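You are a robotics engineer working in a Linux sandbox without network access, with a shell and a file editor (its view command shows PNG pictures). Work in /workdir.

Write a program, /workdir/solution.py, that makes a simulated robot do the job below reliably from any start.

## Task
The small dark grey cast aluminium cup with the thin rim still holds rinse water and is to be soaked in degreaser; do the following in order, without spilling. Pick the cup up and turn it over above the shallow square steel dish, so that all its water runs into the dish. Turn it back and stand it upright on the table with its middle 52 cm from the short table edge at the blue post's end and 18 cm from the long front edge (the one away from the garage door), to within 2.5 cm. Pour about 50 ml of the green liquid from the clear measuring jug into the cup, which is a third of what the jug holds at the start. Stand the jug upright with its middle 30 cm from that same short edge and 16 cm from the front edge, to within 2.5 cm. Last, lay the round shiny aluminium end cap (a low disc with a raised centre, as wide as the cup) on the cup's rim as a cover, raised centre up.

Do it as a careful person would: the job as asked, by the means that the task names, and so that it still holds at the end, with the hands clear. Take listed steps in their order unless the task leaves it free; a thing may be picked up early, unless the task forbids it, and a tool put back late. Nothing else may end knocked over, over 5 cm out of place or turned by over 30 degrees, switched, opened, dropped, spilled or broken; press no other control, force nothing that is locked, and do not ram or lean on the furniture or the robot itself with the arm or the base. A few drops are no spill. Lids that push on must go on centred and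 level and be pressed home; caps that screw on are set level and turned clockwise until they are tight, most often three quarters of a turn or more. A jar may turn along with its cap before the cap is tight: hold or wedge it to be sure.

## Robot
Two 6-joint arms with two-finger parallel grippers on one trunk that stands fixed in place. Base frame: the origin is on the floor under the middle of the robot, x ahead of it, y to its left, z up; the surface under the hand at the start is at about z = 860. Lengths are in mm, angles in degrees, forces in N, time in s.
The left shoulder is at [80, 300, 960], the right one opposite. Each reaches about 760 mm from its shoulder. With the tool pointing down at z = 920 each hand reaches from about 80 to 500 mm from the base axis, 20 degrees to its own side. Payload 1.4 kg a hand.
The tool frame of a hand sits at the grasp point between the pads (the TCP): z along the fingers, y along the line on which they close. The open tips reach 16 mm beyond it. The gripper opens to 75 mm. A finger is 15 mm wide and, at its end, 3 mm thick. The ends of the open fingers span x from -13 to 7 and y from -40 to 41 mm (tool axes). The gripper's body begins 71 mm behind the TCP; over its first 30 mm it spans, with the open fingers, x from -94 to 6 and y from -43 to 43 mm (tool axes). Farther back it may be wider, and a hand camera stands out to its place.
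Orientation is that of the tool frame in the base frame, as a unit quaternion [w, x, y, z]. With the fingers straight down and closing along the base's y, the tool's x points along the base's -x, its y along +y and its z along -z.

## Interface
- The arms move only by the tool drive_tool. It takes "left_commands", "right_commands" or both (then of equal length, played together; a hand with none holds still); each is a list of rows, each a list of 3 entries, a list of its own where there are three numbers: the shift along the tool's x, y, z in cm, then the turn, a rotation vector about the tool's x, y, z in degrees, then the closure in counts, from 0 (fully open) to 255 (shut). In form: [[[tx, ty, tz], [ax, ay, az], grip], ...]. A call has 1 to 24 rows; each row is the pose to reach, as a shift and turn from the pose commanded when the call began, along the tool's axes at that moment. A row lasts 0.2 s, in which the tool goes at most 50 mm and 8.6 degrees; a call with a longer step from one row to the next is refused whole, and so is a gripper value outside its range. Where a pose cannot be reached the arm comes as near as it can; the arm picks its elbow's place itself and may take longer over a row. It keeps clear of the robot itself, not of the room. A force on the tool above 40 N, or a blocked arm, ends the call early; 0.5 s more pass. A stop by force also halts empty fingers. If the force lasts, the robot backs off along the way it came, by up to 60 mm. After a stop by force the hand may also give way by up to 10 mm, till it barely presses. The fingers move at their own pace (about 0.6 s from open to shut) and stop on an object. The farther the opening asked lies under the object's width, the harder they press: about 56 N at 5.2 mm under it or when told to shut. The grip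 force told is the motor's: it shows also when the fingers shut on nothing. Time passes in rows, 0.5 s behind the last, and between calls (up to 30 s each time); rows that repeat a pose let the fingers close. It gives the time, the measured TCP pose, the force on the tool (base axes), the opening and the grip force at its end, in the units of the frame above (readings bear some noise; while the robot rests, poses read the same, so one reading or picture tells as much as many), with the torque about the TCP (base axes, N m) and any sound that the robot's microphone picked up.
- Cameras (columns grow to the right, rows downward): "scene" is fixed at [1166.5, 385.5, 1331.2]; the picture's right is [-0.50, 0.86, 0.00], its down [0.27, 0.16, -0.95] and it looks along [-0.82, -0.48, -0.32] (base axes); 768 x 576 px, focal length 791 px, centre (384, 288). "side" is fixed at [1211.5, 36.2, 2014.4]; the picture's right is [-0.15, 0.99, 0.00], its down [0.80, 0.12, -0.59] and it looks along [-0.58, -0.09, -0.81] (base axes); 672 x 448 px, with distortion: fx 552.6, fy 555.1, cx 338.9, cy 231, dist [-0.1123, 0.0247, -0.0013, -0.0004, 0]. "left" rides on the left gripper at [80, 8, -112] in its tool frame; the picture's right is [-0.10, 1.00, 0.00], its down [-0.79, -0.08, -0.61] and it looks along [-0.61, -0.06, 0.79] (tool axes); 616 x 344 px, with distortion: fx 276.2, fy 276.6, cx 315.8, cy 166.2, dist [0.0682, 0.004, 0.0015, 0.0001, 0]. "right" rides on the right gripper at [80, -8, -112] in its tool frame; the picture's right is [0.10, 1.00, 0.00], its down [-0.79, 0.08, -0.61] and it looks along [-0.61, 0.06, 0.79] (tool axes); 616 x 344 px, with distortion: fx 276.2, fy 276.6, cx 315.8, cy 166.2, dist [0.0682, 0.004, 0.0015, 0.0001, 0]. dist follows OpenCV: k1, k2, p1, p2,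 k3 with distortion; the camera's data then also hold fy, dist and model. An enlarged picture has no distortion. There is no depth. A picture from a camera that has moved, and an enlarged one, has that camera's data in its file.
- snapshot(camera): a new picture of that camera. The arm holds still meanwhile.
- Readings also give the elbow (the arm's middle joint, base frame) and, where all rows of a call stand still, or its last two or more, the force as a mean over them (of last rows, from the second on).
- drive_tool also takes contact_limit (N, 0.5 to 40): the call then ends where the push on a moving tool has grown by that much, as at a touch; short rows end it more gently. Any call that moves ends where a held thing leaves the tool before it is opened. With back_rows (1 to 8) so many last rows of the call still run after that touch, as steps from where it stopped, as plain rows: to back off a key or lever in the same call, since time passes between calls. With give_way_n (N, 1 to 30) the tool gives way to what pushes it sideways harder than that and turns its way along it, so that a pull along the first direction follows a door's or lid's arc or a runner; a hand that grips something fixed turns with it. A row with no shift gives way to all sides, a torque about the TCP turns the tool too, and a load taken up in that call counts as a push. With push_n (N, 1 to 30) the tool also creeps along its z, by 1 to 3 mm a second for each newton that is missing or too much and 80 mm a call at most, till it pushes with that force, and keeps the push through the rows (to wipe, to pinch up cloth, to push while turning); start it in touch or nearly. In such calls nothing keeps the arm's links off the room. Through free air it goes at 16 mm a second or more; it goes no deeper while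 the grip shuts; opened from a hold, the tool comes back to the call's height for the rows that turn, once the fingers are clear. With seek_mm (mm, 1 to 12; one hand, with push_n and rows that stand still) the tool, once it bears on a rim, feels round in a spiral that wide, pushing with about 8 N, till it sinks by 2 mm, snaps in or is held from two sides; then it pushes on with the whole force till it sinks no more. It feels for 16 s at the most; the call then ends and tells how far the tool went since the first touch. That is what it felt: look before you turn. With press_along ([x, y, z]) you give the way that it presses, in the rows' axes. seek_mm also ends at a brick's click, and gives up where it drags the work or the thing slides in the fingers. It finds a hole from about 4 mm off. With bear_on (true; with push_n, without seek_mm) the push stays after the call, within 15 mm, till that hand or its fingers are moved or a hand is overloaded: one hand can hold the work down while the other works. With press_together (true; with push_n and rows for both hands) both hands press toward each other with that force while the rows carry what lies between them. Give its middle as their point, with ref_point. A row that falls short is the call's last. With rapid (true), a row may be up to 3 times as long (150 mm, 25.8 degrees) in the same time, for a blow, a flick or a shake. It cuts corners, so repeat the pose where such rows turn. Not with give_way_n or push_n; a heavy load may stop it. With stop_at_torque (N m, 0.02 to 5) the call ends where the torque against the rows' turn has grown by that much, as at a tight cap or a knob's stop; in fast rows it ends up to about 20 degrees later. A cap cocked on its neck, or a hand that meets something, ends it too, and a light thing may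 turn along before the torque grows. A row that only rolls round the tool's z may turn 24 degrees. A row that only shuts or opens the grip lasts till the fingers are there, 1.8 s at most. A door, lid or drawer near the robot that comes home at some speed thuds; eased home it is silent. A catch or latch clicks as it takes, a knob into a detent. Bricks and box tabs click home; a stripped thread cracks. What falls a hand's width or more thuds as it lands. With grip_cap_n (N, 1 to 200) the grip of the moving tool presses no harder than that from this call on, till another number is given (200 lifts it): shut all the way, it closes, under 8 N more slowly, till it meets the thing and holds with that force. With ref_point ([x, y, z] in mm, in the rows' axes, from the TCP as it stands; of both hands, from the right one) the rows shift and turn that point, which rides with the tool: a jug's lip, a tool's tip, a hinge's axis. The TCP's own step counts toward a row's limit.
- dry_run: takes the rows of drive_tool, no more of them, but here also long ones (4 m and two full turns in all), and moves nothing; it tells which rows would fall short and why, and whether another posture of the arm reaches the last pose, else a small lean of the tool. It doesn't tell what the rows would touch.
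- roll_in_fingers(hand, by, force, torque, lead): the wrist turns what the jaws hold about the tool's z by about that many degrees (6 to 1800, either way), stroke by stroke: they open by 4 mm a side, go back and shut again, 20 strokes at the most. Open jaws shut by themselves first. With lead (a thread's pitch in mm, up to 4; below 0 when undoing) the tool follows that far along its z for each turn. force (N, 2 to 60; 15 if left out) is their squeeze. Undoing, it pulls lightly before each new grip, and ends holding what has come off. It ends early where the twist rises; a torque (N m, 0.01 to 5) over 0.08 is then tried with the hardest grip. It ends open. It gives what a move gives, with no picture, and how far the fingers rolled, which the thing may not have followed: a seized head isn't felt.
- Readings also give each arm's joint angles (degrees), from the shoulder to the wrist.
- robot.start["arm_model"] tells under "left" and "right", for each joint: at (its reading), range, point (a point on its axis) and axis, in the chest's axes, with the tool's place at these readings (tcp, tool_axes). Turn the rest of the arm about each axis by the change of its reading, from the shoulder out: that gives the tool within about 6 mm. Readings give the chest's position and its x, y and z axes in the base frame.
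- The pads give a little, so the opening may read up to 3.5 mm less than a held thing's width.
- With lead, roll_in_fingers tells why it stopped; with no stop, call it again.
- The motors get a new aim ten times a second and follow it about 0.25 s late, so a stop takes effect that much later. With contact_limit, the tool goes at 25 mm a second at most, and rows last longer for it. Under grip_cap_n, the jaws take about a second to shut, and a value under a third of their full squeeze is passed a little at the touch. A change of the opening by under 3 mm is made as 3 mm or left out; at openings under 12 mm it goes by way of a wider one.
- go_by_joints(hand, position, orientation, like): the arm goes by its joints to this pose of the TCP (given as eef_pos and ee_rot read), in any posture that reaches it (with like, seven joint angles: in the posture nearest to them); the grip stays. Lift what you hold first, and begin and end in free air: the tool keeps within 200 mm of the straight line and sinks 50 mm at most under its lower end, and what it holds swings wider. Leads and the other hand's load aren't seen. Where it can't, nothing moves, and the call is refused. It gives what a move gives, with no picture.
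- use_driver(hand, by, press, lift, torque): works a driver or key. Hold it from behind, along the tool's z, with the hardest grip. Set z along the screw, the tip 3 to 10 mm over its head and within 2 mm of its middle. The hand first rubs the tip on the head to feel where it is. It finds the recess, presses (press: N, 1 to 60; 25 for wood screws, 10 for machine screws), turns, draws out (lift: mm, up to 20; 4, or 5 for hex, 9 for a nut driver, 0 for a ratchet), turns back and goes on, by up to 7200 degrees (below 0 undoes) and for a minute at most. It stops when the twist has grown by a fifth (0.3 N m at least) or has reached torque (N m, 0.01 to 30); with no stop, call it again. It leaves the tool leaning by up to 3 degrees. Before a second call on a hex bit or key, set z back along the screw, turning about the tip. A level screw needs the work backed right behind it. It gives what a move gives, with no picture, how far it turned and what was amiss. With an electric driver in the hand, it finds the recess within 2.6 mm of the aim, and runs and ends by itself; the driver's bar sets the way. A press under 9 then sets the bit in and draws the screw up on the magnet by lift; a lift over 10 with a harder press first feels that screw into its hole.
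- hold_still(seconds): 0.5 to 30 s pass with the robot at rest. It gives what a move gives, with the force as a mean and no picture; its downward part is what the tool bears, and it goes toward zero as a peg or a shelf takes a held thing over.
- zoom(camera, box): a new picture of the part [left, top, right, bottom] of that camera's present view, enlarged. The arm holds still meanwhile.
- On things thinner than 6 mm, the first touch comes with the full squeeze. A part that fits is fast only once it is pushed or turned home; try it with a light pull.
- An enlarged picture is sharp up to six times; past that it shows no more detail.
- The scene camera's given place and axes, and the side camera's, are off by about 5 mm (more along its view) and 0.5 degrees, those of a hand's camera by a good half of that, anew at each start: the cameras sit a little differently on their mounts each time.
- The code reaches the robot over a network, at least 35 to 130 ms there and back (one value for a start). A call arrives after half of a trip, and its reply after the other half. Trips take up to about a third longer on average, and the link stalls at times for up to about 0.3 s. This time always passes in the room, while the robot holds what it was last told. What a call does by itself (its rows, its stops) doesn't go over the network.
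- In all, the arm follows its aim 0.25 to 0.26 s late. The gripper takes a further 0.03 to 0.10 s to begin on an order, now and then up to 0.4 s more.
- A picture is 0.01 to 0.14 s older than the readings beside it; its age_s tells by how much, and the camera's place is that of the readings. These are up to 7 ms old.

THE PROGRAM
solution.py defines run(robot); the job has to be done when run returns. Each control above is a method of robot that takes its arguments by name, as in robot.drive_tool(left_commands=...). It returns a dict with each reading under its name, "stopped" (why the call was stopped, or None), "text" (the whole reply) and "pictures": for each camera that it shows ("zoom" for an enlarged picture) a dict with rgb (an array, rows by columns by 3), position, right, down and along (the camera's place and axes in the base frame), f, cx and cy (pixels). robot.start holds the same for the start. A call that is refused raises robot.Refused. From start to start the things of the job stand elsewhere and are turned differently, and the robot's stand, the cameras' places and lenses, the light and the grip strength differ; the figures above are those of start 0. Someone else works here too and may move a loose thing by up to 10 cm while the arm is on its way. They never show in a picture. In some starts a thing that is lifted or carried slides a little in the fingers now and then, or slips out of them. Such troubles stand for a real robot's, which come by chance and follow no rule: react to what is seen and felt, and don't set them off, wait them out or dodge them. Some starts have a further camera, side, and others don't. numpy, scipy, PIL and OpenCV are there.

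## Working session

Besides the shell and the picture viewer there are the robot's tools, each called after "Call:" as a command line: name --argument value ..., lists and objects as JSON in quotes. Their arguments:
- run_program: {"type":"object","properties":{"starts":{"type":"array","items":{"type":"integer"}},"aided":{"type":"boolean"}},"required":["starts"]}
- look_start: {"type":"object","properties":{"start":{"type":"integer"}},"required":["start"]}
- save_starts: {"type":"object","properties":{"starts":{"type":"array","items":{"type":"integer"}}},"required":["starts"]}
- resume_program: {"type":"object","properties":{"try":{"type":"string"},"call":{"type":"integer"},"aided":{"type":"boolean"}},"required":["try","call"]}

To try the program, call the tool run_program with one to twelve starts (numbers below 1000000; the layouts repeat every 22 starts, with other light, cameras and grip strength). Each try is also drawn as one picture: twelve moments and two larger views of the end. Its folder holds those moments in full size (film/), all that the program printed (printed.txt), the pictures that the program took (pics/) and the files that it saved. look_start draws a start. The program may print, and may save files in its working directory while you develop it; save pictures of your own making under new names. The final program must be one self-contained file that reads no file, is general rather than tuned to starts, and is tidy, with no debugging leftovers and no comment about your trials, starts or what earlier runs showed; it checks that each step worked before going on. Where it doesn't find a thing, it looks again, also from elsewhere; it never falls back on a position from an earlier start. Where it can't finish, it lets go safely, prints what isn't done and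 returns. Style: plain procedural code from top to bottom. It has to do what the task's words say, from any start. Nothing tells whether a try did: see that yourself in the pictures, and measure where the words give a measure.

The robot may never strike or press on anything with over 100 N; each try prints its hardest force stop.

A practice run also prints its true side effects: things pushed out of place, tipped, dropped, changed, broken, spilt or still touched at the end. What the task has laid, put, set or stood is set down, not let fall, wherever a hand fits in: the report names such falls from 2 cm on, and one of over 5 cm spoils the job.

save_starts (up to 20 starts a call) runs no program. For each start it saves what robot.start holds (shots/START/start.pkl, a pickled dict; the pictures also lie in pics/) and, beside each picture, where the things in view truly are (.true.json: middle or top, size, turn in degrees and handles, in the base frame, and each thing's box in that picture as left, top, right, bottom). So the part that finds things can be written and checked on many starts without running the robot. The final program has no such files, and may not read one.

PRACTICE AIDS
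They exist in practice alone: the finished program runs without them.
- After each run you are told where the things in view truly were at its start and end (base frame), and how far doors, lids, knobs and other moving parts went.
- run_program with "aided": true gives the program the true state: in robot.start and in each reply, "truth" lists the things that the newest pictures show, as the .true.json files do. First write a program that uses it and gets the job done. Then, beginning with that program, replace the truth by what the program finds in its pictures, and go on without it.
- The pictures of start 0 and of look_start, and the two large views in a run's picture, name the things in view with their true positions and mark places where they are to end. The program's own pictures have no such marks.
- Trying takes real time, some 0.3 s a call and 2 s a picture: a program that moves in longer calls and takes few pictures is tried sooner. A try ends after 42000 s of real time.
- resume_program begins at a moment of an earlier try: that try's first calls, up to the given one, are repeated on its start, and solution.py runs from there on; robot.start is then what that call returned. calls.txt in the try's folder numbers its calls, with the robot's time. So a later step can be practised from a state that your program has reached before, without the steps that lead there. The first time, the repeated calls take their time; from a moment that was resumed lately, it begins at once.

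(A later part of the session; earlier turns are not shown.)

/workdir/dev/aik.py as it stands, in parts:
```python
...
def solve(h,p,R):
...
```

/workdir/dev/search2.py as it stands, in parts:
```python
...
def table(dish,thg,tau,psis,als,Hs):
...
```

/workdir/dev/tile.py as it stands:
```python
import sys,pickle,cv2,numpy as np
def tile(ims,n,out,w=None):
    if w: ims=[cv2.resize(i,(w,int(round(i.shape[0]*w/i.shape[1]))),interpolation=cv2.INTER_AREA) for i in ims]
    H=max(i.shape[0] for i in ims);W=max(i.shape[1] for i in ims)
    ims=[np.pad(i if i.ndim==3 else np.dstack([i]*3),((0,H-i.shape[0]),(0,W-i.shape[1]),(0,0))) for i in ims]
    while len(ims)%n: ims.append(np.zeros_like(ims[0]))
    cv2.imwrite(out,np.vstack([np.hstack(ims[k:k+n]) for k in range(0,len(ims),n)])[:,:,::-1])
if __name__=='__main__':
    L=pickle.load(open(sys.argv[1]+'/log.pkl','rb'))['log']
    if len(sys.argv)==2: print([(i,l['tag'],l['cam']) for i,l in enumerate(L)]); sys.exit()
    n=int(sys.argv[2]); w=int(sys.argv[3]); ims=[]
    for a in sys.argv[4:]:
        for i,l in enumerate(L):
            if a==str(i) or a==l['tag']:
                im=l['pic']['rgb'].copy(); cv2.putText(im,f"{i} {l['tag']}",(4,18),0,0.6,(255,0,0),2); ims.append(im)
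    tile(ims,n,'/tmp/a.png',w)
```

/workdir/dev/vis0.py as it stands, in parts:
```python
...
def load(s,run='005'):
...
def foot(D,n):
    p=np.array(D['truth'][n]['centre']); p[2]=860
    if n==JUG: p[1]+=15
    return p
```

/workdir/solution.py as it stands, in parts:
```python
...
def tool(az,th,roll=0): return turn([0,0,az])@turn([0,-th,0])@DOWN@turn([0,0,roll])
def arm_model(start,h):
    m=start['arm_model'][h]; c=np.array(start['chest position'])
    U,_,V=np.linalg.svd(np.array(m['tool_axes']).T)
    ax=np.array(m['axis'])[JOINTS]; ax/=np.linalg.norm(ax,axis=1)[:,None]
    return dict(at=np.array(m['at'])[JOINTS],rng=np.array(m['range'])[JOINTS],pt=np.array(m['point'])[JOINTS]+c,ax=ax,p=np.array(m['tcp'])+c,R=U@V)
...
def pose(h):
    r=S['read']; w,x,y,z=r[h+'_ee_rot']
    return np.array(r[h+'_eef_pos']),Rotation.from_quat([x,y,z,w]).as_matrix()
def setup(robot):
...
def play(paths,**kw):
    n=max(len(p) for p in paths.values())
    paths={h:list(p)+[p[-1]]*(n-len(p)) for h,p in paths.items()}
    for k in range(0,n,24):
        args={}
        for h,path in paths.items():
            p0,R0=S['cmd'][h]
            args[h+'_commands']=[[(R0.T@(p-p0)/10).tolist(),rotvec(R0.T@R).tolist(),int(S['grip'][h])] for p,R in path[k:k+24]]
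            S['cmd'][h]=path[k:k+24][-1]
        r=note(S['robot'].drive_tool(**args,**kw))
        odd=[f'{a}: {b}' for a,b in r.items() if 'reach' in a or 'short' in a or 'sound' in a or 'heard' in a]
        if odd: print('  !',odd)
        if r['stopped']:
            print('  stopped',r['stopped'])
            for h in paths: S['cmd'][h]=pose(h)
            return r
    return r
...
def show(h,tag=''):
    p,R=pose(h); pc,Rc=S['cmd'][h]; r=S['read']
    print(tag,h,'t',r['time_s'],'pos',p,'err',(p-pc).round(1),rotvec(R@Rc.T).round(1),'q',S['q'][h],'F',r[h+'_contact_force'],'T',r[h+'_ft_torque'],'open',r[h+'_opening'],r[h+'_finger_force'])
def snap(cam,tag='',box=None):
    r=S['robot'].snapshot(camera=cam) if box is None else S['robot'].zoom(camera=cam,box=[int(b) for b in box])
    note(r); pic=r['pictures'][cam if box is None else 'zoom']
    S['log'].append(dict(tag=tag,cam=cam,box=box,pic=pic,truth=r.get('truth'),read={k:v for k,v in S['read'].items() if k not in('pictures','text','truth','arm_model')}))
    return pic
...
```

```bash
mkdir -p /workdir/dev/src && cd /workdir/dev/src && cat > 10_head.py <<'E'
"""Empty the cup into the dish, stand it at its place, pour degreaser in and cover it.

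All seeing is done with the hand cameras, by fitting the outlines of the things to the edges in
the pictures. A Kalman filter learns how far each arm's readings are off from those fits and from
the room's straight lines. Lengths are in mm and angles in degrees. A pose is (position, axes). A
thing's own frame has its origin in the middle of its foot, and the jug's x points at its spout.
"""
import cv2
import numpy as np
from scipy.spatial.transform import Rotation

TABLE = 860.0
HANDS = ("left", "right")
X, Y, Z = np.eye(3)

# Goals, as distances from the table's front edge and from its short edge.
GOALS = {"cup": (180.0, 520.0), "jug": (160.0, 300.0)}
DOSE_ML = 50.0

# The room that each thing takes up, as upright cylinders: x, y, radius, height.
SOLIDS = {
    "cup": [(0, 0, 31, 55)],
    "cap": [(0, 0, 31, 16)],
    "dish": [(0, 0, 62, 12)] + [(x, y, 24, 12) for x in (-38, 38) for y in (-38, 38)],
    "jug": [(0, 0, 60, 145), (55, 0, 17, 145), (-72, 0, 13, 140), (-92, 0, 12, 140)],
}
# Balls that cover a finger (y from its pad) and the rest of the hand: x, y, z, radius.
FINGER_BALLS = np.array([(1, 2, 11, 6), (-1, 3, -2, 8), (-2, 4, -16, 9), (-19, 4, -16, 9),
                         (-6, 7, -36, 13), (-36, 7, -36, 13), (-8, 11, -56, 16),
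                         (-44, 11, -56, 16), (-79, 11, -60, 16)], float)
BODY_BALLS = np.array([(x, y, -86, 25) for x in (-17, -71) for y in (-26, 26)]
                      + [(80, 0, -112, 20), (40, 0, -128, 18), (-44, 0, -130, 36),
                         (-44, 0, -175, 42), (-100, 0, -166, 36)], float)

# Where the filter keeps its unknowns. Per arm: six joint offsets, the shift of the camera on its
# mount and the shift of the arm's base. Per thing, and for the table's corner: x and y.
SLOTS = {"left": slice(0, 12), "right": slice(12, 24), "cup": slice(24, 26), "cap": slice(26, 28),
         "dish": slice(28, 30), "jug": slice(30, 32), "corner": slice(32, 34)}
ARM_DOUBT = np.array([0.5, 0.8, 0.8, 1.6, 1.6, 1.6, 4, 4, 4, 4, 3, 3])
ARM_DRIFT = np.array([0.08, 0.05, 0.05, 0.15, 0.15, 0.2, 0, 0, 0, 0.4, 0.4, 0.4])

link = {}
arms = {}
belief = {}
headings = {}


class Trouble(Exception):
    """A step has not gone as planned."""


# ---------------------------------------------------------------- geometry

def turn(vector):
    """Rotation matrices from rotation vectors."""
    vector = np.asarray(vector, float)
    matrices = Rotation.from_rotvec(vector.reshape(-1, 3), degrees=True).as_matrix()
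    return matrices.reshape(vector.shape + (3,))


def about(axis, angle):
    return turn(np.asarray(angle, float)[..., None] * axis)


def turn_vector(matrix):
    return Rotation.from_matrix(matrix).as_rotvec(degrees=True)


def apply(matrix, vector):
    return (matrix @ np.asarray(vector, float)[..., None])[..., 0]


def length(vector):
    return np.linalg.norm(vector, axis=-1)


def unit(vector):
    return vector / (length(vector)[..., None] + 1e-12)


def level(azimuth):
    """The horizontal unit vector with that azimuth."""
    angle = np.radians(azimuth)
    return np.stack([np.cos(angle), np.sin(angle), 0 * angle], -1)


def azimuth_of(vector):
    return np.degrees(np.arctan2(vector[..., 1], vector[..., 0]))


def tilt_of(axes):
    return np.degrees(np.arccos(np.clip(axes[..., 2, 2], -1, 1)))


def wrapped(angle):
    return (angle + 180) % 360 - 180


def tool_axes(azimuth, pitch):
    """The fingers point towards the azimuth, raised by pitch from straight down."""
    return about(Z, azimuth) @ about(Y, 180 - np.asarray(pitch, float))


def compose(outer, inner):
    return outer[0] + apply(outer[1], inner[0]), outer[1] @ inner[1]


def inverse(pose):
    back = np.swapaxes(pose[1], -1, -2)
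    return -apply(back, pose[0]), back


def shifted(pose, shift):
    return pose[0] + shift, pose[1]


def between(start, end):
    """Closely spaced poses on the straight way from one pose to another."""
    swing = turn_vector(end[1] @ start[1].T)
    count = 2 + int(max(length(end[0] - start[0]) / 8, length(swing) / 3))
    share = np.linspace(0, 1, count)[:, None]
    return start[0] + share * (end[0] - start[0]), turn(share * swing) @ start[1]


E
cat > 20_arm.py <<'E'
# ---------------------------------------------------------------- the arms

def set_up(robot):
    link.update(robot=robot, readings=robot.start)
    headings.clear()
    doubt = np.r_[ARM_DOUBT, ARM_DOUBT, np.full(10, 1000.0)]
    belief.update(mean=np.zeros(len(doubt)), cov=np.diag(doubt ** 2))
    for hand in HANDS:
        model = robot.start["arm_model"][hand]
        used = [0, 1, 3, 4, 5, 6]
        points = np.array(model["point"])[used] + robot.start["chest position"]
        at = np.array(model["at"])[used]
        axes = Rotation.from_matrix(np.array(model["tool_axes"]).T).as_matrix()
        tcp = np.array(model["tcp"]) + robot.start["chest position"]
        wrist = points[5] + axes[:, 2] * ((points[4] - points[5]) @ axes[:, 2])
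        outward = np.cross(model["axis"][1], Z)
        forearm = points[3] - points[2]
        picture = robot.start["pictures"][hand]
        arms[hand] = {
            "base": np.r_[points[0, :2], points[1, 2]],
            "offset": (points[1] - points[0]) @ outward,
            "links": (length(points[2] - points[1]), length(forearm), length(wrist - points[3])),
            "bend": np.degrees(np.arctan2(forearm @ outward, forearm[2])) - at[1] - at[2],
            "wrist": axes.T @ (wrist - tcp),
            "range": np.array(model["range"])[used] - np.array([0, 0, 0, 0, 90, 0])[:, None],
            "mount": compose(inverse(read_pose(hand)), camera_pose(picture)),
            "commanded": read_pose(hand),
            "slack": np.zeros(6),
            "grip": 0,
            "load": None,
        }


def read_pose(hand):
    w, x, y, z = link["readings"][hand + "_ee_rot"]
    return np.array(link["readings"][hand + "_eef_pos"]), Rotation.from_quat([x, y, z, w]).as_matrix()


def opening(hand):
    return link["readings"][hand + "_opening"]


def skeleton(hand, joints):
    """The tool's pose, the elbow and the end of the forearm at these joint angles."""
    arm = arms[hand]
    yaw, shoulder, elbow, pitch, swivel, roll = np.moveaxis(joints, -1, 0)
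    plane = about(Z, yaw)
    points = [arm["base"] + arm["offset"] * plane[..., 0]]
    leans = (shoulder, shoulder + elbow + arm["bend"], shoulder + elbow + pitch)
    for size, lean in zip(arm["links"], leans):
        points.append(points[-1] + size * (plane @ about(Y, lean))[..., 2])
    axes = plane @ about(Y, leans[2]) @ about(X, -swivel) @ about(Z, roll)
    return (points[3] - axes @ arm["wrist"], axes), points[1], points[2]


def forward(hand, joints):
    return skeleton(hand, joints)[0]


def backward(hand, pose):
    """Joint angles for a pose of the tool, and by how many degrees they stay inside their range."""
    arm = arms[hand]
    position, axes = pose
    upper, fore, last = arm["links"]
    wrist = position + axes @ arm["wrist"] - arm["base"]
    yaw = azimuth_of(wrist)
    local = about(Z, -yaw) @ axes
    lean = np.arctan2(local[..., 0, 2], local[..., 2, 2]) % (2 * np.pi)
    out = length(wrist[..., :2]) - arm["offset"] - last * np.sin(lean)
    up = wrist[..., 2] - last * np.cos(lean)
    stretch = (out ** 2 + up ** 2 - upper ** 2 - fore ** 2) / (2 * upper * fore)
    fold = np.arccos(np.clip(stretch, -1, 1))
    shoulder = np.arctan2(out, up) - np.arctan2(fore * np.sin(fold), upper + fore * np.cos(fold))
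    across = np.cos(lean)[..., None] * local[..., 0, :] - np.sin(lean)[..., None] * local[..., 2, :]
    elbow = fold - np.radians(arm["bend"])
    joints = wrapped(np.degrees(np.stack([
        np.radians(yaw), shoulder, elbow, lean - shoulder - elbow,
        np.arcsin(np.clip(local[..., 1, 2], -1, 1)), np.arctan2(-across[..., 1], across[..., 0])], -1)))
    spare = np.minimum(joints - arm["range"][:, 0], arm["range"][:, 1] - joints).min(-1)
    return joints, np.minimum(spare, np.where(stretch > 1, 100 * (1 - stretch), np.degrees(fold)) - 10)


def errors_of(hand):
    return belief["mean"][SLOTS[hand]]


def corrected(hand, pose, errors):
    """Where the tool truly is when its pose reads as given."""
    position, axes = forward(hand, backward(hand, pose)[0] + errors[..., :6])
    return position + errors[..., 9:], axes


def joints_for(hand, pose):
    """The joint readings at which the tool truly has this pose, and their spare range."""
    errors = errors_of(hand)
    joints = backward(hand, shifted(pose, -errors[9:]))[0] - errors[:6]
    spare = np.minimum(backward(hand, shifted(pose, -errors[9:]))[1],
                       backward(hand, forward(hand, joints))[1])
    return joints, spare


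def true_pose(hand):
    return corrected(hand, read_pose(hand), errors_of(hand))


def aimed_joints(hand):
    return backward(hand, arms[hand]["commanded"])[0] - arms[hand]["slack"]


def aimed_pose(hand):
    return corrected(hand, forward(hand, aimed_joints(hand)), errors_of(hand))


def bearing(hand, point):
    return azimuth_of(point - arms[hand]["base"])


def send(hand, poses, **options):
    """Play commanded poses, one a row. Tells why the call ended early, or gives None."""
    arm = arms[hand]
    shifts, swings = compose(inverse(arm["commanded"]), poses)
    rows = [[(shift / 10).tolist(), swing.tolist(), arm["grip"]]
            for shift, swing in zip(shifts, turn_vector(swings))]
    link["readings"] = reply = link["robot"].drive_tool(**{hand + "_commands": rows}, **options)
    reason = reply["stopped"] or next((key for key in reply if "out of reach" in key), None)
    arm["commanded"] = read_pose(hand) if reason else (poses[0][-1], poses[1][-1])
    if reason:
        arm["slack"] = np.zeros(6)
    return reason


def drive(hand, joints, pace=1.0):
    """Go through a list of joint readings, easing in and out of each call."""
    joints = np.vstack([backward(hand, arms[hand]["commanded"])[0], joints + arms[hand]["slack"]])
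    positions, axes = forward(hand, joints)
    swings = length(turn_vector(axes[1:] @ np.swapaxes(axes[:-1], 1, 2)))
    steps = np.maximum(length(np.diff(positions, axis=0)) / 28, swings / 5) / pace + 1e-6
    marks = np.r_[0, np.cumsum(steps)]
    calls = int(np.ceil(marks[-1] / 23))
    rows = int(np.ceil(marks[-1] / calls)) + 1
    eased = (1 - np.cos(np.pi * np.arange(1, rows + 1) / rows)) / 2
    for call in range(calls):
        wanted = (call + eased) * marks[-1] / calls
        reason = send(hand, forward(hand, np.array([np.interp(wanted, marks, j) for j in joints.T]).T))
        if reason:
            raise Trouble(f"the {hand} arm stopped: {reason}")


def settle(hand, tolerance=1.2):
    """Make up for the sag and friction of the joints."""
    wanted = aimed_joints(hand)
    goal = forward(hand, wanted)
    for _ in range(3):
        position, axes = read_pose(hand)
        if max(length(position - goal[0]), 1.5 * length(turn_vector(axes @ goal[1].T))) < tolerance:
            return
        slack = arms[hand]["slack"] + 0.8 * (wanted - backward(hand, (position, axes))[0])
        arms[hand]["slack"] = np.clip(slack, -4, 4)
        drive(hand, wanted[None])


def follow(hand, poses, pace=1.0):
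    joints, spare = joints_for(hand, poses)
    if spare.min() < min(0, spare[0] - 1):
        raise Trouble(f"the {hand} arm cannot reach that far")
    drive(hand, joints, pace)


def go_straight(hand, pose, pace=1.0):
    follow(hand, between(aimed_pose(hand), pose), pace)


def set_grip(hand, width, **options):
    """Move the fingers to an opening, with the arm at rest."""
    arms[hand]["grip"] = int(np.clip(round(255 * (1 - width / 75)), 0, 255))
    position, axes = arms[hand]["commanded"]
    send(hand, (np.array([position] * 3), np.array([axes] * 3)), **options)


# ---------------------------------------------------------------- keeping clear

def foot_of(name):
    return np.r_[belief["mean"][SLOTS[name]], TABLE]


def pose_of(name):
    return foot_of(name), about(Z, headings[name])


def hull_points(name):
    """Points round the top and the foot of a thing, in its own frame."""
    return np.vstack([[x, y, z] + radius * level(np.arange(0.0, 360, 30 if radius > 30 else 90))
                      for x, y, radius, height in SOLIDS[name] for z in (0, height / 2, height)])


def gap_to_things(centres, radii, skip=()):
    """The least distance from a set of balls to the things on the table."""
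    gap = np.full(centres.shape[:-2], 1000.0)
    for name in headings:
        if name in skip or any(arm["load"] and arm["load"][0] == name for arm in arms.values()):
            continue
        for x, y, radius, height in SOLIDS[name]:
            middle = foot_of(name) + about(Z, headings[name]) @ [x, y, 0]
            aside = length((centres - middle)[..., :2]) - radius
            above = centres[..., 2] - TABLE - height
            outside = np.hypot(np.maximum(aside, 0), np.maximum(above, 0))
            gap = np.minimum(gap, (outside + np.minimum(np.maximum(aside, above), 0) - radii).min(-1))
    return gap


def hand_gap(hand, pose, width, skip=()):
    """The least distance from the hand and forearm to the table and the things on it."""
    pad = FINGER_BALLS + [0, width / 2, 0, 0]
    balls = np.vstack([pad, pad * [1, -1, 1, 1], BODY_BALLS])
    centres = pose[0][..., None, :] + balls[:, :3] @ np.swapaxes(pose[1], -1, -2)
    _, elbow, end = skeleton(hand, backward(hand, pose)[0])
    forearm = np.stack([end + share * (elbow - end) for share in (0, 0.25, 0.5)], -2)
    centres, radii = np.concatenate([centres, forearm], -2), np.r_[balls[:, 3], 45, 40, 40]
    return np.minimum(gap_to_things(centres, radii, skip), (centres[..., 2] - radii).min(-1) - TABLE)


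def thing_gap(name, pose, skip=()):
    """The least distance from a carried thing to the table and the things on it."""
    points = pose[0][..., None, :] + hull_points(name) @ np.swapaxes(pose[1], -1, -2)
    return np.minimum(gap_to_things(points, 0, skip + (name,)), points[..., 2].min(-1) - TABLE)


def gap_at(hand, pose):
    gap = hand_gap(hand, pose, opening(hand))
    if arms[hand]["load"]:
        name, seat = arms[hand]["load"]
        gap = np.minimum(gap, thing_gap(name, compose(pose, seat)))
    return gap


def travel(hand, goal, pace=1.0):
    """Go to a pose on the lowest way that keeps clear of everything known."""
    start, errors, best = aimed_pose(hand), errors_of(hand), None
    for lift in (0, 25, 50, 80, 120, 160, 200):
        top = min(start[0][2], goal[0][2]) + lift
        corners = [shifted(pose, Z * max(0, top - pose[0][2])) for pose in (start, goal)]
        legs = [joints_for(hand, between(a, b))
                for a, b in zip([start] + corners, corners + [goal])]
        if not arms[hand]["load"]:
            count = 2 + int(np.abs(legs[2][0][0] - legs[0][0][-1]).max() / 1.5)
            legs[1] = np.linspace(legs[0][0][-1], legs[2][0][0], count), legs[2][1][:1]
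        joints = np.vstack([leg[0] for leg in legs])
        if np.concatenate([leg[1] for leg in legs]).min() < min(0, legs[0][1][0] - 1):
            continue
        poses = corrected(hand, forward(hand, joints), errors)
        gap = gap_at(hand, poses)
        needed = np.minimum(gap[0] + 0.3 * length(poses[0] - start[0]),
                            gap[-1] + 0.3 * length(poses[0] - goal[0]))
        surplus = (gap - np.minimum(needed, 22)).min()
        if best is None or surplus > best[0]:
            best = surplus, joints
        if surplus > -2:
            break
    if best is None or best[0] < -14:
        raise Trouble(f"the {hand} arm has no clear way")
    drive(hand, best[1], pace)


def rise(hand):
    """Lift the hand straight up from the table, pitching it only as much as the wrist needs."""
    position, axes = aimed_pose(hand)
    points = position + np.arange(0, TABLE + 200 - position[2], 10)[:, None] * Z
    turned = about(level(bearing(hand, position) - 90), np.arange(0.0, 60, 1)) @ axes
    spare = joints_for(hand, (points[:, None] + 0 * turned[..., 0], turned + 0 * points[:, None, None]))[1]
    follow(hand, (points, turned[np.maximum.accumulate((spare > 4).argmax(1))]))


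def polar_pose(hand, inward, reach, height, pitch):
    """A pose straight out from the shoulder, swung towards the other arm by an angle."""
    azimuth = -inward if hand == "left" else inward
    position = arms[hand]["base"] * [1, 1, 0] + reach * level(float(azimuth)) + (TABLE + height) * Z
    return position, tool_axes(azimuth, pitch)


E
cat > 30_see.py <<'E'
# ---------------------------------------------------------------- pictures

def camera_pose(picture):
    axes = np.array([picture["right"], picture["down"], picture["along"]]).T
    return np.array(picture["position"], float), Rotation.from_matrix(axes).as_matrix()


def eye_pose(shot, errors=None):
    """The camera's true pose when the picture was taken."""
    errors = errors_of(shot["hand"]) if errors is None else errors
    mount = shifted(arms[shot["hand"]]["mount"], errors[..., 6:9])
    return compose(corrected(shot["hand"], shot["tool"], errors), mount)


def pixels(shot, points):
    """Where points given in the camera's frame show in the picture."""
    depth = np.maximum(points[..., 2], 1)
    x, y = points[..., 0] / depth, points[..., 1] / depth
    if "dist" in shot:
        k1, k2, p1, p2, k3 = shot["dist"]
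        r2 = np.minimum(x * x + y * y, 4)
        gain = 1 + r2 * (k1 + r2 * (k2 + r2 * k3))
        x, y = (x * gain + 2 * p1 * x * y + p2 * (r2 + 2 * x * x),
                y * gain + 2 * p2 * x * y + p1 * (r2 + 2 * y * y))
    return np.stack([shot["cx"] + shot["f"] * x, shot["cy"] + shot.get("fy", shot["f"]) * y], -1)


def project(shot, points):
    position, axes = eye_pose(shot)
    return pixels(shot, (points - position) @ axes)


def rays(shot, places):
    """Unit vectors, in the camera's frame, through places in the picture."""
    flat = (places - [shot["cx"], shot["cy"]]) / [shot["f"], shot.get("fy", shot["f"])]
    if "dist" in shot:
        flat = cv2.undistortPoints(flat[:, None], np.eye(3), np.asarray(shot["dist"], float))[:, 0]
    return unit(np.c_[flat, np.ones(len(flat))])


def sample(image, places):
    """An image's values at many places; zero outside it."""
    flat = np.clip(places - 0.5, -9, 9000).astype(np.float32).reshape(-1, places.shape[-2], 2)
    values = cv2.remap(image, flat[..., 0], flat[..., 1], cv2.INTER_LINEAR)
    return values.reshape(places.shape[:-1] + image.shape[2:])


def open_view(shot):
    """A mask that is 1 where the hand's own fingers and body do not hide the view."""
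    position, axes = shifted(arms[shot["hand"]]["mount"], errors_of(shot["hand"])[6:9])
    pad = shot["opening"] / 2
    profile = [(16, -6, 4), (-15, -27, 9), (-36, -48, 16), (-58, -94, 27), (-72, -94, 27)]
    blocks = [[(x, y, z) for x in (-94, 12) for y in (-50, 50) for z in (-58, -100)]]
    for side in (-1, 1):
        for pair in zip(profile, profile[1:]):
            blocks.append([(x, side * y, z) for z, back, thick in pair
                           for x in (back, 8) for y in (pad, pad + thick)])
    mask = np.ones(shot["rgb"].shape[:2], np.uint8)
    for block in blocks:
        corners = pixels(shot, (np.array(block, float) - position) @ axes)
        cv2.fillConvexPoly(mask, cv2.convexHull(corners.astype(np.int32)), 0)
    size = 2 * int(shot["f"] / 90) + 1
    return cv2.erode(mask, np.ones((size, size), np.uint8)).astype(np.float32)


def shoot(hand, box=None):
    """A new picture from a hand camera, or an enlarged part of one."""
    if box is None:
        picture = link["robot"].snapshot(camera=hand)["pictures"][hand]
    else:
        picture = link["robot"].zoom(camera=hand, box=box)["pictures"]["zoom"]
    tool = compose(camera_pose(picture), inverse(arms[hand]["mount"]))
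    return dict(picture, hand=hand, tool=tool, opening=opening(hand), fields={})


def enlarge(shot, centre, radius):
    """An enlarged picture round a point, or the picture itself if the point is out of view."""
    position, axes = eye_pose(shot)
    half = max(30, radius * shot["f"] / max((centre - position) @ axes[:, 2], 40))
    middle, size = project(shot, centre), shot["rgb"].shape[1::-1]
    low, high = np.clip(middle - half, 0, size), np.clip(middle + half, 0, size)
    if (high - low).min() < 30:
        return shot
    return shoot(shot["hand"], [int(value) for value in (*low, *high)])


def edge_field(shot, blur, masked=True):
    """Per pixel: the doubled direction of the edge times its strength, the strength, the mask."""
    if (blur, masked) not in shot["fields"]:
        image = cv2.GaussianBlur(np.log(shot["rgb"].astype(np.float32) + 30), (0, 0), blur)
        gx, gy = cv2.Sobel(image, -1, 1, 0) * blur / 8, cv2.Sobel(image, -1, 0, 1) * blur / 8
        a, b = (gx * gx - gy * gy).mean(2), 2 * (gx * gy).mean(2)
        power = np.hypot(a, b) + 1e-12
        mask = open_view(shot) if masked else np.ones_like(power)
        strength = mask * np.sqrt(power) / (np.sqrt(power) + 0.012) * power / (power + 9e-6)
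        field = np.dstack([strength * a / power, strength * b / power, strength, mask])
        shot["fields"][blur, masked] = field.astype(np.float32)
    return shot["fields"][blur, masked]


def support(shot, outline, pose, blur, masked=True):
    """How well an outline lies on edges, at poses in the camera's frame; also how much is in view."""
    turned = np.swapaxes(pose[1], -1, -2)
    points = pose[0][..., None, :] + outline[:, :3] @ turned
    places = pixels(shot, points)
    along = unit(pixels(shot, points + outline[:, 3:] @ turned) - places)
    a, b, strength, seen = np.moveaxis(sample(edge_field(shot, blur, masked), places), -1, 0)
    u, v = along[..., 0], along[..., 1]
    agreement = np.maximum(-(a * (u * u - v * v) + 2 * b * u * v) / (strength + 1e-6), 0)
    return (strength * (agreement ** 4 - 0.19) / 0.81).mean(-1), seen.mean(-1)


def maximise(score, doubt, tries, rounds=12):
    """Cross-entropy search round zero. The score is told whether the search is still coarse."""
    random = np.random.default_rng(0)
    centre = best = np.zeros(len(doubt))
    spread = np.diag(np.asarray(doubt, float) ** 2)
    for step in range(rounds):
        samples = random.multivariate_normal(centre, spread, tries, method="eigh", check_valid="ignore")
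        samples[0] = best
        elite = samples[np.argsort(-score(samples, centre, step < rounds // 3))[:max(12, tries // 14)]]
        best, centre = elite[0], elite[:4].mean(0)
        spread = 0.2 * spread + 0.8 * (elite - centre).T @ (elite - centre) / len(elite)
    return best


def fit(shot, shape, pose, doubt, tries=500, masked=True):
    """Fit an outline near a pose, with so much doubt in its shift and turn (base axes).

    Gives the pose, the support of the part in view and the share that is in view.
    """
    eye = eye_pose(shot)
    fine = 1.2 if shot["f"] > 400 else 0.8

    def moved(change):
        return pose[0] + change[..., :3], turn(change[..., 3:]) @ pose[1]

    def judge(change, centre, blur):
        outline = shape(compose(inverse(moved(centre)), eye)[0])
        total, seen = support(shot, outline, compose(inverse(eye), moved(change)), blur, masked)
        return total / (seen + 0.05) * 1.05, seen

    def score(change, centre, coarse):
        value, seen = judge(change, centre, 2.5 * fine if coarse else fine)
        return value * np.sqrt(seen) - 0.004 * ((change / np.maximum(doubt, 1e-6)) ** 2).sum(-1)

    best = maximise(score, doubt, tries)
    value, seen = judge(best[None], best, fine)
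    return moved(best), value[0], seen[0]


# ---------------------------------------------------------------- outlines
# An outline is a list of points with their tangents, as seen from an eye in the thing's frame.

def curve(points):
    return np.c_[points, unit(np.gradient(points, axis=0))]


def stroke(start, end, count):
    return curve(np.linspace(start, end, count))


def ring(eye, radius, height, count, first=-180, last=180):
    """Part of a level circle; its angles count from the side that faces the eye."""
    angles = azimuth_of(eye) + first + (np.arange(count) + 0.5) * (last - first) / count
    return np.c_[radius * level(angles) + height * Z, level(angles + 90)]


def flanks(eye, low, high, count):
    """The two side lines of a cone between two (radius, height) pairs."""
    radius = low[0] + (high[0] - low[0]) * (eye[2] - low[1]) / (high[1] - low[1])
    half = np.degrees(np.arccos(np.clip(radius / length(eye[:2]), -1, 1)))
    sides = level(azimuth_of(eye) + np.array([half, -half]))
    return np.vstack([stroke(low[0] * s + low[1] * Z, high[0] * s + high[1] * Z, count) for s in sides])


def cup_outline(eye):
    elevation = np.degrees(np.arctan2(eye[2] - 5, length(eye[:2])))
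    lean = np.radians(np.clip(elevation, 0, 90))
    heel = (31, 10) if 7 * np.sin(lean) > 10 * np.cos(lean) else (24, 0.3)
    sides = [flanks(eye, (31, 12), (31, 54), 12), ring(eye, *heel, 10, -55, 55)]
    if eye[2] < 60:
        return np.vstack(sides + [ring(eye, 31, 54.7, 22, -75, 75)])
    return np.vstack(sides + [ring(eye, 31, 54.7, 36), ring(eye, 28, 55, 36)])


def cap_outline(eye):
    return np.vstack([ring(eye, 31, 1, 28, -88, 88), ring(eye, 30.8, 4.3, 4, 90, 115),
                      ring(eye, 30.8, 4.3, 4, -115, -90), ring(eye, 22.6, 8.1, 18, -85, 85),
                      ring(eye, 20.7, 14.9, 18, 100, 260), ring(eye, 21, 12.9, 10, -85, 85),
                      flanks(eye, (22.6, 9), (22.6, 12), 3)])


def dish_outline(eye):
    side = np.vstack([stroke([59, -46, 12], [59, 46, 12], 14),
                      curve([47, 47, 12] + 12 * level(np.array([20.0, 45, 70])))])
    return np.vstack([np.c_[side[:, :3] @ quarter, side[:, 3:] @ quarter]
                      for quarter in about(Z, [0, 90, 180, 270])])


def handle_outline(eye):
    bend = np.radians(np.linspace(15, 90, 6))
    spine = curve(np.vstack([np.linspace([-93.7, 0, 36], [-96.8, 0, 113], 16),
                             np.c_[-76.8 - 20 * np.cos(bend), 0 * bend, 113 + 20 * np.sin(bend)],
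                             [[-66, 0, 133]]]))
    normal = np.cross(spine[:, 3:], spine[:, :3] - eye)
    flat = np.cross(spine[:, 3:], Y)
    u, v = 5.6 * (normal * flat).sum(1)[:, None], 11 * normal[:, 1:2]
    side = np.c_[(5.6 * u * flat + 11 * v * Y) / np.hypot(u, v), 0 * flat]
    return np.vstack([spine + side, spine - side])


def jug_outline(eye):
    angles = np.arange(-180.0, 180, 7.5)
    rim = curve((60 + 10.5 * np.exp(-(angles / 20) ** 2))[:, None] * level(angles) + 145 * Z)
    return np.vstack([rim, flanks(eye, (50.9, 5), (57.75, 105), 16), ring(eye, 50.6, 0.5, 14, -80, 80),
                      ring(eye, 48.6, 3.6, 12, -75, 75), handle_outline(eye)])


def finger_outline(eye):
    lines = [((7, 40.9, 14), (7.1, 45.6, -12), 10), ((-4.4, 37.5, 14), (-31.6, 37.5, -22), 10),
             ((5.5, 37.5, 16), (-3.4, 37.5, 16), 4), ((7, 38.5, 16), (7, 40.5, 16), 3)]
    return np.vstack([stroke(np.multiply(start, [1, side, 1]), np.multiply(end, [1, side, 1]), count)
                      for start, end, count in lines for side in (-1, 1)])


OUTLINES = {"cup": cup_outline, "cap": cap_outline, "dish": dish_outline, "jug": jug_outline}


# ---------------------------------------------------------------- learning the arms' errors

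def learn(rows, surprise, noise):
    """Kalman update: rows @ (change of the unknowns) = surprise, with that noise covariance."""
    cov = belief["cov"]
    gain = cov @ rows.T @ np.linalg.inv(rows @ cov @ rows.T + noise)
    cov = cov - gain @ rows @ cov
    belief.update(mean=belief["mean"] + gain @ surprise, cov=(cov + cov.T) / 2)


def loosen(hand, doubt):
    belief["cov"][SLOTS[hand], SLOTS[hand]] += np.diag(np.asarray(doubt, float) ** 2)


def sensitivity(shot, point):
    """How a point that rides with the camera shifts, and the camera turns, with each unknown."""
    errors = errors_of(shot["hand"])
    eye, nudged = eye_pose(shot), eye_pose(shot, errors + 0.1 * np.eye(12))
    rows = np.zeros((6, len(belief["mean"])))
    rows[:3, SLOTS[shot["hand"]]] = (nudged[0] + nudged[1] @ (eye[1].T @ (point - eye[0])) - point).T
    rows[3:, SLOTS[shot["hand"]]] = turn_vector(nudged[1] @ eye[1].T).T
    return rows[:3] / 0.1, rows[3:] / 0.1


def straight_lines(shot):
    """Per straight edge in view: the normal of its plane of sight, its middle ray, its length."""
    grey = cv2.cvtColor(shot["rgb"], cv2.COLOR_RGB2GRAY)
    found = cv2.createLineSegmentDetector(cv2.LSD_REFINE_STD, 0.8).detect(grey)[0]
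    ends = np.zeros((0, 2, 2)) if found is None else found.reshape(-1, 2, 2).astype(float) + 0.5
    sizes = length(ends[:, 1] - ends[:, 0])
    if (sizes > 15).sum() < 4:
        return np.zeros((0, 3)), np.zeros((0, 3)), np.zeros(0)
    kept = (sizes > 15) & (sample(open_view(shot), ends.mean(1)) > 0.5)
    first, second = rays(shot, ends[:, 0])[kept], rays(shot, ends[:, 1])[kept]
    return unit(np.cross(first, second)), unit(first + second), sizes[kept]


def line_doubt(sizes):
    return np.hypot(np.radians(0.25), 0.5 / sizes * np.sqrt(20 / sizes))


def square_up_roughly(shots):
    """Find the turn of the camera that makes most lines in like views run along the room's axes."""
    steps = np.arange(-7, 7.1, 0.7)
    swings = np.stack(np.meshgrid(steps, steps, steps), -1).reshape(-1, 3)
    votes = -((swings / 3) ** 2).sum(1)
    for shot in shots:
        normals, _, sizes = straight_lines(shot)
        tool = corrected(shot["hand"], shot["tool"], errors_of(shot["hand"]))[1]
        miss = np.abs(tool @ turn(swings) @ tool.T @ eye_pose(shot)[1] @ normals.T).min(1)
        votes += np.exp(-0.5 * (miss / np.hypot(line_doubt(sizes), 0.01)) ** 2) @ np.sqrt(sizes)
    learn(sensitivity(shots[-1], shots[-1]["tool"][0])[1], tool @ swings[votes.argmax()], 0.4 * np.eye(3))


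def square_up(shot):
    """Refine the arm's errors from the lines that run along the room's axes."""
    loosen(shot["hand"], ARM_DRIFT)
    normals, middles, sizes = straight_lines(shot)
    axes = eye_pose(shot)[1]
    rows = sensitivity(shot, shot["tool"][0])[1]
    prior = np.linalg.inv(rows @ belief["cov"] @ rows.T + 0.1 * np.eye(3))
    swing = np.zeros(3)
    for width in (5, 4, 3, 2, 2, 1.5, 1.5, 1.5):
        turned = (turn(swing) @ axes).T
        nearest = np.eye(3)[np.abs(normals @ turned).argmin(1)]
        miss = (normals @ turned * nearest).sum(1)
        doubt = line_doubt(sizes) * np.sqrt(1 - np.minimum((middles @ turned * nearest).sum(1) ** 2, 0.8))
        weight = 1 / doubt ** 2 / (1 + (miss / (width * doubt)) ** 2) ** 2
        slope = np.radians(np.cross(normals @ turned, nearest))
        evidence = (slope.T * weight) @ slope
        pull = (slope.T * weight) @ (slope @ swing - miss)
        swing = np.linalg.solve(evidence + prior, pull)
    noise = np.linalg.inv(evidence + 1e-3 * np.eye(3))
    learn(rows, noise @ pull, 2 * noise + 0.02 * np.eye(3))


def look(hand):
    shot = shoot(hand)
    square_up(shot)
    return shot


def learn_mount(shots):
    """Find where the camera sits on its mount from where the open fingers show."""
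    hand = shots[0]["hand"]
    steady = np.median([shot["rgb"] for shot in shots], axis=0).astype(np.uint8)
    shot = dict(shots[0], rgb=steady, fields={})
    tool = corrected(hand, shot["tool"], errors_of(hand))
    expected = shifted(tool, tool[1] @ FINGER_BIAS)
    pose, quality, _ = fit(shot, finger_outline, expected, [4, 4, 4, 0, 0, 0], 1500, masked=False)
    if quality > 0.5:
        rows = np.zeros((3, len(belief["mean"])))
        rows[:, SLOTS[hand]] = np.eye(12)[6:9]
        learn(rows, tool[1].T @ (expected[0] - pose[0]), np.eye(3))


def forget(name, foot):
    """Start a thing's place anew: it is about there, but not tied to anything else."""
    slot = SLOTS[name]
    belief["cov"][slot, :] = belief["cov"][:, slot] = 0
    belief["cov"][slot, slot] = 100.0 ** 2 * np.eye(2)
    belief["mean"][slot] = foot[:2]


def learn_place(name, shot, pose):
    """Take in a sighting of a thing that stands on the table."""
    sight = pose[0] - eye_pose(shot)[0]
    noise = (0.3 + 0.004 * length(sight)) ** 2 * np.eye(3) + 0.012 ** 2 * np.outer(sight, sight)
    rows = sensitivity(shot, pose[0])[0]
    rows[:2, SLOTS[name]] = -np.eye(2)
    surprise = foot_of(name) - pose[0]
    if name not in headings or surprise @ np.linalg.solve(rows @ belief["cov"] @ rows.T + noise, surprise) > 16:
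        forget(name, pose[0])
    learn(rows, foot_of(name) - pose[0], noise)
    headings[name] = azimuth_of(pose[1][:, 0])


FINGER_BIAS = np.array([-2.9, -1.1, 0.1])
E
cd .. && cat > build.sh <<'E'
#!/bin/sh
# usage: build.sh [dev tail files...]  -> /workdir/solution.py ; /tmp/lib/sol.py (importable)
cd /workdir/dev; mkdir -p /tmp/lib
cat src/*.py > /tmp/lib/sol.py
cat src/*.py "$@" > /workdir/solution.py
python -m py_compile /workdir/solution.py && echo built $(wc -l < /workdir/solution.py) lines
E
chmod +x build.sh && cat > off.py <<'E'
"""offline helpers: replay logged pictures through the solution's perception"""
import sys,pickle,time; sys.path[:0]=['/tmp/lib','/workdir/dev']
import sol; from sol import *
from tile import tile
np.set_printoptions(suppress=True,linewidth=200,precision=2)
NAMES=dict(cup='cast filter bowl',dish='square weighing dish',jug='measuring jug',cap='round bearing end cap',tab='table front strip')
class Fake:
    def __init__(s,start): s.start=start
def tpose(T,n):
    t=T[NAMES[n]]; p=np.array(t['centre'],float); p[2]=860; yaw=t['yaw']+(180 if n=='jug' else 0)
    if n=='jug': p+=15*level(float(yaw))
    return p,about(Z,yaw)
def tcorner(T): t=T[NAMES['tab']]['top']; return np.array([t[0]-135,t[1]+790])
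def old(run,s):
    D=pickle.load(open(f'/workdir/runs/{run}_start{s}/log.pkl','rb')); set_up(Fake(D['start'])); out=[]
    for l in D['log']:
        if l['cam'] in HANDS:
            h=l['cam']; out.append(dict(l['pic'],hand=h,tool=compose(camera_pose(l['pic']),inverse(arms[h]['mount'])),opening=l['read'][h+'_opening'],fields={},tag=l['tag'],box=l['box']))
    return D,out
def drawn(shot,items,scale=1,mask=False):
    im=shot['rgb'].copy()
    if mask: im[open_view(shot)<0.5,2]=160
    im=cv2.resize(im,None,fx=scale,fy=scale,interpolation=cv2.INTER_CUBIC)
    for shape,pose in items:
        L=shape(compose(inverse(pose),eye_pose(shot))[0])
        for u,v in project(shot,pose[0]+L[:,:3]@pose[1].T)*scale:
            if abs(u)<1e4 and abs(v)<1e4: cv2.circle(im,(int(u),int(v)),1,(255,0,0),-1)
    return im
E
./build.sh && cat > t_cal.py <<'E'
from off import *
ims=[]
for s in (0,2,3,6,11,16,18):
    D,shots=old('005',s); T=D['truth']; t0=time.time()
    for h in HANDS:
        sv=[k for k in shots if k['hand']==h and k['tag']=='survey']
        square_up_roughly(sv); learn_mount(sv)
        for k in sv: square_up(k)
        print(s,h,errors_of(h).round(1))
    for k in shots:
        if k['tag']=='survey':
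            o=[]
            for n in ('cup','cap','dish','jug'):
                tp=tpose(T,n); pose,q,seen=fit(k,OUTLINES[n],tp,[5,5,3,0,0,3*(n in('dish','jug'))])
                if seen>0.5: o.append(f'{n} {(pose[0]-tp[0]).round().astype(int)} q{q:.2f} v{seen:.1f}')
            if s in (0,6): print('   ',k['hand'][0],*o)
            if s==0 and len(ims)<6: ims.append(drawn(k,[(OUTLINES[n],tpose(T,n)) for n in OUTLINES],1,True))
    o=[]
    for k in shots:
        if k['tag'][:4]=='near': square_up(k)
        if k['tag'][0]=='z':
            n=dict(zcast='cup',zroun='cap',zjug='jug')[k['tag']]; tp=tpose(T,n)
            pose,q,seen=fit(k,OUTLINES[n],tp,[6,6,4,0,0,3*(n=='jug')],1000); learn_place(n,k,pose)
            o.append(f'{n} {(pose[0]-tp[0]).round().astype(int)} q{q:.2f} v{seen:.1f} ->{(foot_of(n)-tp[0])[:2].round().astype(int)}')
    print('  ',*o,round(time.time()-t0,1))
tile(ims,3,'/tmp/a.png')
E
python t_cal.py
```

```text
built 750 lines
0 left [ 0.3 -0.3 -0.3 -1.4 -1.   0.3 -1.4 -0.7  0.   0.   0.   0. ]
0 right [ 0.3  0.3  0.3  1.2 -1.4 -2.8  2.3  0.4 -4.7  0.   0.   0. ]
    l cup [12 -1  0] q0.42 v1.0 cap [11  0  3] q0.24 v1.0 jug [9 0 3] q0.30 v0.9
    r cup [-5 -8  1] q0.66 v1.0 cap [-7 -7  2] q0.53 v1.0 dish [ -1 -10  -7] q0.63 v0.9 jug [ 0 -3 -3] q0.39 v0.7
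    l cup [5 4 1] q0.48 v0.7 cap [5 0 1] q0.22 v1.0
    r cap [-5 -6 -1] q0.50 v0.8 dish [-2 -3 -9] q0.62 v1.0
    l cup [5 0 2] q0.44 v0.9 cap [ 7 -2  3] q0.29 v1.0
    r dish [-7  4 -5] q0.66 v1.0
    l cup [8 1 3] q0.45 v1.0 cap [12 -5  2] q0.36 v1.0 dish [-2  7  0] q0.50 v1.0 jug [12 -1  2] q0.35 v0.9
    r cup [ 0 -1  0] q0.58 v0.9 cap [-1 -1 -1] q0.43 v1.0 jug [2 2 2] q0.46 v0.9
    l
    r cup [-3 -7  0] q0.58 v0.6 cap [-5 -8  0] q0.48 v1.0 dish [-8  1 -4] q0.57 v0.9
   cup [-5 -4  2] q0.73 v1.0 ->[-5 -3] cup [-6 -3 -1] q0.71 v1.0 ->[-6 -3] cap [-7 -6  1] q0.71 v1.0 ->[-6 -6] cap [-7 -5  0] q0.68 v1.0 ->[-7 -5] jug [14  5  5] q0.57 v0.7 ->[16  5] jug [15  4  1] q0.55 v0.7 ->[16  4] 6.4
2 left [ 0.1 -0.2 -0.2 -0.6 -1.3  1.8  0.4  0.1 -4.1  0.   0.   0. ]
2 right [ 0.1 -0.2 -0.2 -0.8 -1.9 -1.2 -3.3  1.1  3.4  0.   0.   0. ]
   cup [ 7 -6  4] q0.76 v0.9 ->[ 8 -6] cup [ 8 -6  0] q0.71 v1.0 ->[ 8 -6] cap [ 5 -9 -1] q0.67 v1.0 ->[ 5 -9] cap [ 4 -8  1] q0.64 v1.0 ->[ 5 -9] jug [8 0 3] q0.50 v0.7 ->[8 0] jug [7 0 1] q0.46 v0.7 ->[8 0] 6.9
3 left [ 0.4  0.1  0.1  0.3 -1.6 -1.6  0.2  0.3 -2.5  0.   0.   0. ]
3 right [-0.6  0.1  0.1  0.6  0.3  4.2 -2.2  0.5  3.4  0.   0.   0. ]
   cup [-1  1  2] q0.72 v1.0 ->[0 1] cup [-1  1  0] q0.68 v1.0 ->[-1  1] cap [-2 -3  0] q0.69 v1.0 ->[-2 -3] cap [ 0 -2 -1] q0.66 v1.0 ->[-1 -2] jug [ 4 -1  2] q0.44 v0.7 ->[ 4 -1] jug [4 0 1] q0.52 v0.7 ->[ 4 -1] 6.5
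6 left [-0.   0.2  0.2  0.8  1.1  1.  -2.6 -1.6  2.7  0.   0.   0. ]
6 right [-0.  -0.3 -0.3 -1.   0.9  1.   5.7  1.8 -1.   0.   0.   0. ]
    l cup [ 3 -2 -3] q0.57 v1.0 cap [ 5 -3 -4] q0.36 v1.0 jug [ 4  4 -2] q0.34 v0.8
    r cup [5 1 3] q0.70 v1.0 cap [0 0 5] q0.49 v1.0 dish [ 2 -2  6] q0.73 v1.0
    l cup [-6  3  1] q0.61 v0.5 dish [  3  -9 -10] q0.61 v0.8
    r cup [ 4 -1  0] q0.65 v0.7 dish [ 1 -4 -5] q0.58 v0.7
    l cup [-4 -2  0] q0.62 v1.0 cap [-3 -6  0] q0.03 v0.8 jug [-3 -3 -3] q0.30 v0.6
    r cup [6 4 1] q0.63 v1.0 dish [5 1 2] q0.64 v0.6
    l cup [-2 -2  0] q0.57 v1.0 cap [ 0 -6 -1] q0.29 v1.0 dish [-9 -8 -7] q0.52 v0.9
    r cup [7 3 4] q0.66 v1.0 cap [6 4 5] q0.40 v1.0 dish [ 3 -1 -1] q0.56 v0.5 jug [8 3 5] q0.17 v0.6
    l
    r cap [7 5 3] q0.35 v0.8 dish [ 2 -4 -4] q0.53 v1.0 jug [9 1 1] q0.33 v1.0
   cup [7 3 4] q0.75 v1.0 ->[8 3] cup [8 4 0] q0.69 v1.0 ->[8 3] cap [ 6 -1  2] q0.68 v1.0 ->[8 0] cap [8 1 1] q0.66 v1.0 ->[9 1] jug [0 5 0] q0.44 v0.7 ->[0 5] jug [2 6 2] q0.46 v0.7 ->[2 5] 6.3
11 left [ 0.1 -0.3 -0.3 -1.3  0.6 -0.2 -0.8 -1.9 -2.4  0.   0.   0. ]
11 right [ 0.   0.1  0.1  0.5  1.1 -1.5 -1.5 -1.   6.   0.   0.   0. ]
   cup [-2  1  1] q0.79 v1.0 ->[-2  1] cup [-3  1 -1] q0.70 v1.0 ->[-3  1] cap [-4  0  2] q0.66 v1.0 ->[-3  0] cap [-3  2  0] q0.63 v1.0 ->[-3  1] jug [13  4  5] q0.49 v0.7 ->[14  4] jug [13  3  2] q0.50 v0.7 ->[14  3] 6.4
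16 left [ 0.4  0.6  0.6  2.2 -2.8 -2.2 -3.3 -3.8 -1.5  0.   0.   0. ]
16 right [ 0.   0.3  0.3  1.3 -0.9  1.2  2.4  2.3  2.   0.   0.   0. ]
   cup [-5 -1 -1] q0.79 v1.0 ->[-5 -1] cup [-5 -1 -1] q0.69 v1.0 ->[-5 -1] cap [-6 -4  2] q0.68 v1.0 ->[-5 -4] cap [-2 -3  0] q0.62 v1.0 ->[-3 -3] jug [-7 -7  1] q0.47 v0.7 ->[-7 -7] jug [-9 -5 -1] q0.48 v0.7 ->[-9 -5] 6.2
18 left [ 0.  -0.2 -0.2 -0.9 -1.   0.1  0.1 -0.6  1.7  0.   0.   0. ]
18 right [ 0.2  0.1  0.1  0.4 -2.6 -0.8  0.9  3.2 -4.4  0.   0.   0. ]
   cup [ 2 -7  3] q0.72 v1.0 ->[ 2 -6] cup [ 1 -6  0] q0.65 v1.0 ->[ 2 -6] cap [ 3 -8  0] q0.61 v1.0 ->[ 3 -8] cap [ 2 -9  0] q0.59 v1.0 ->[ 2 -9] jug [11  1  2] q0.49 v0.7 ->[12  1] jug [9 1 1] q0.48 v0.7 ->[10  1] 6.0
```

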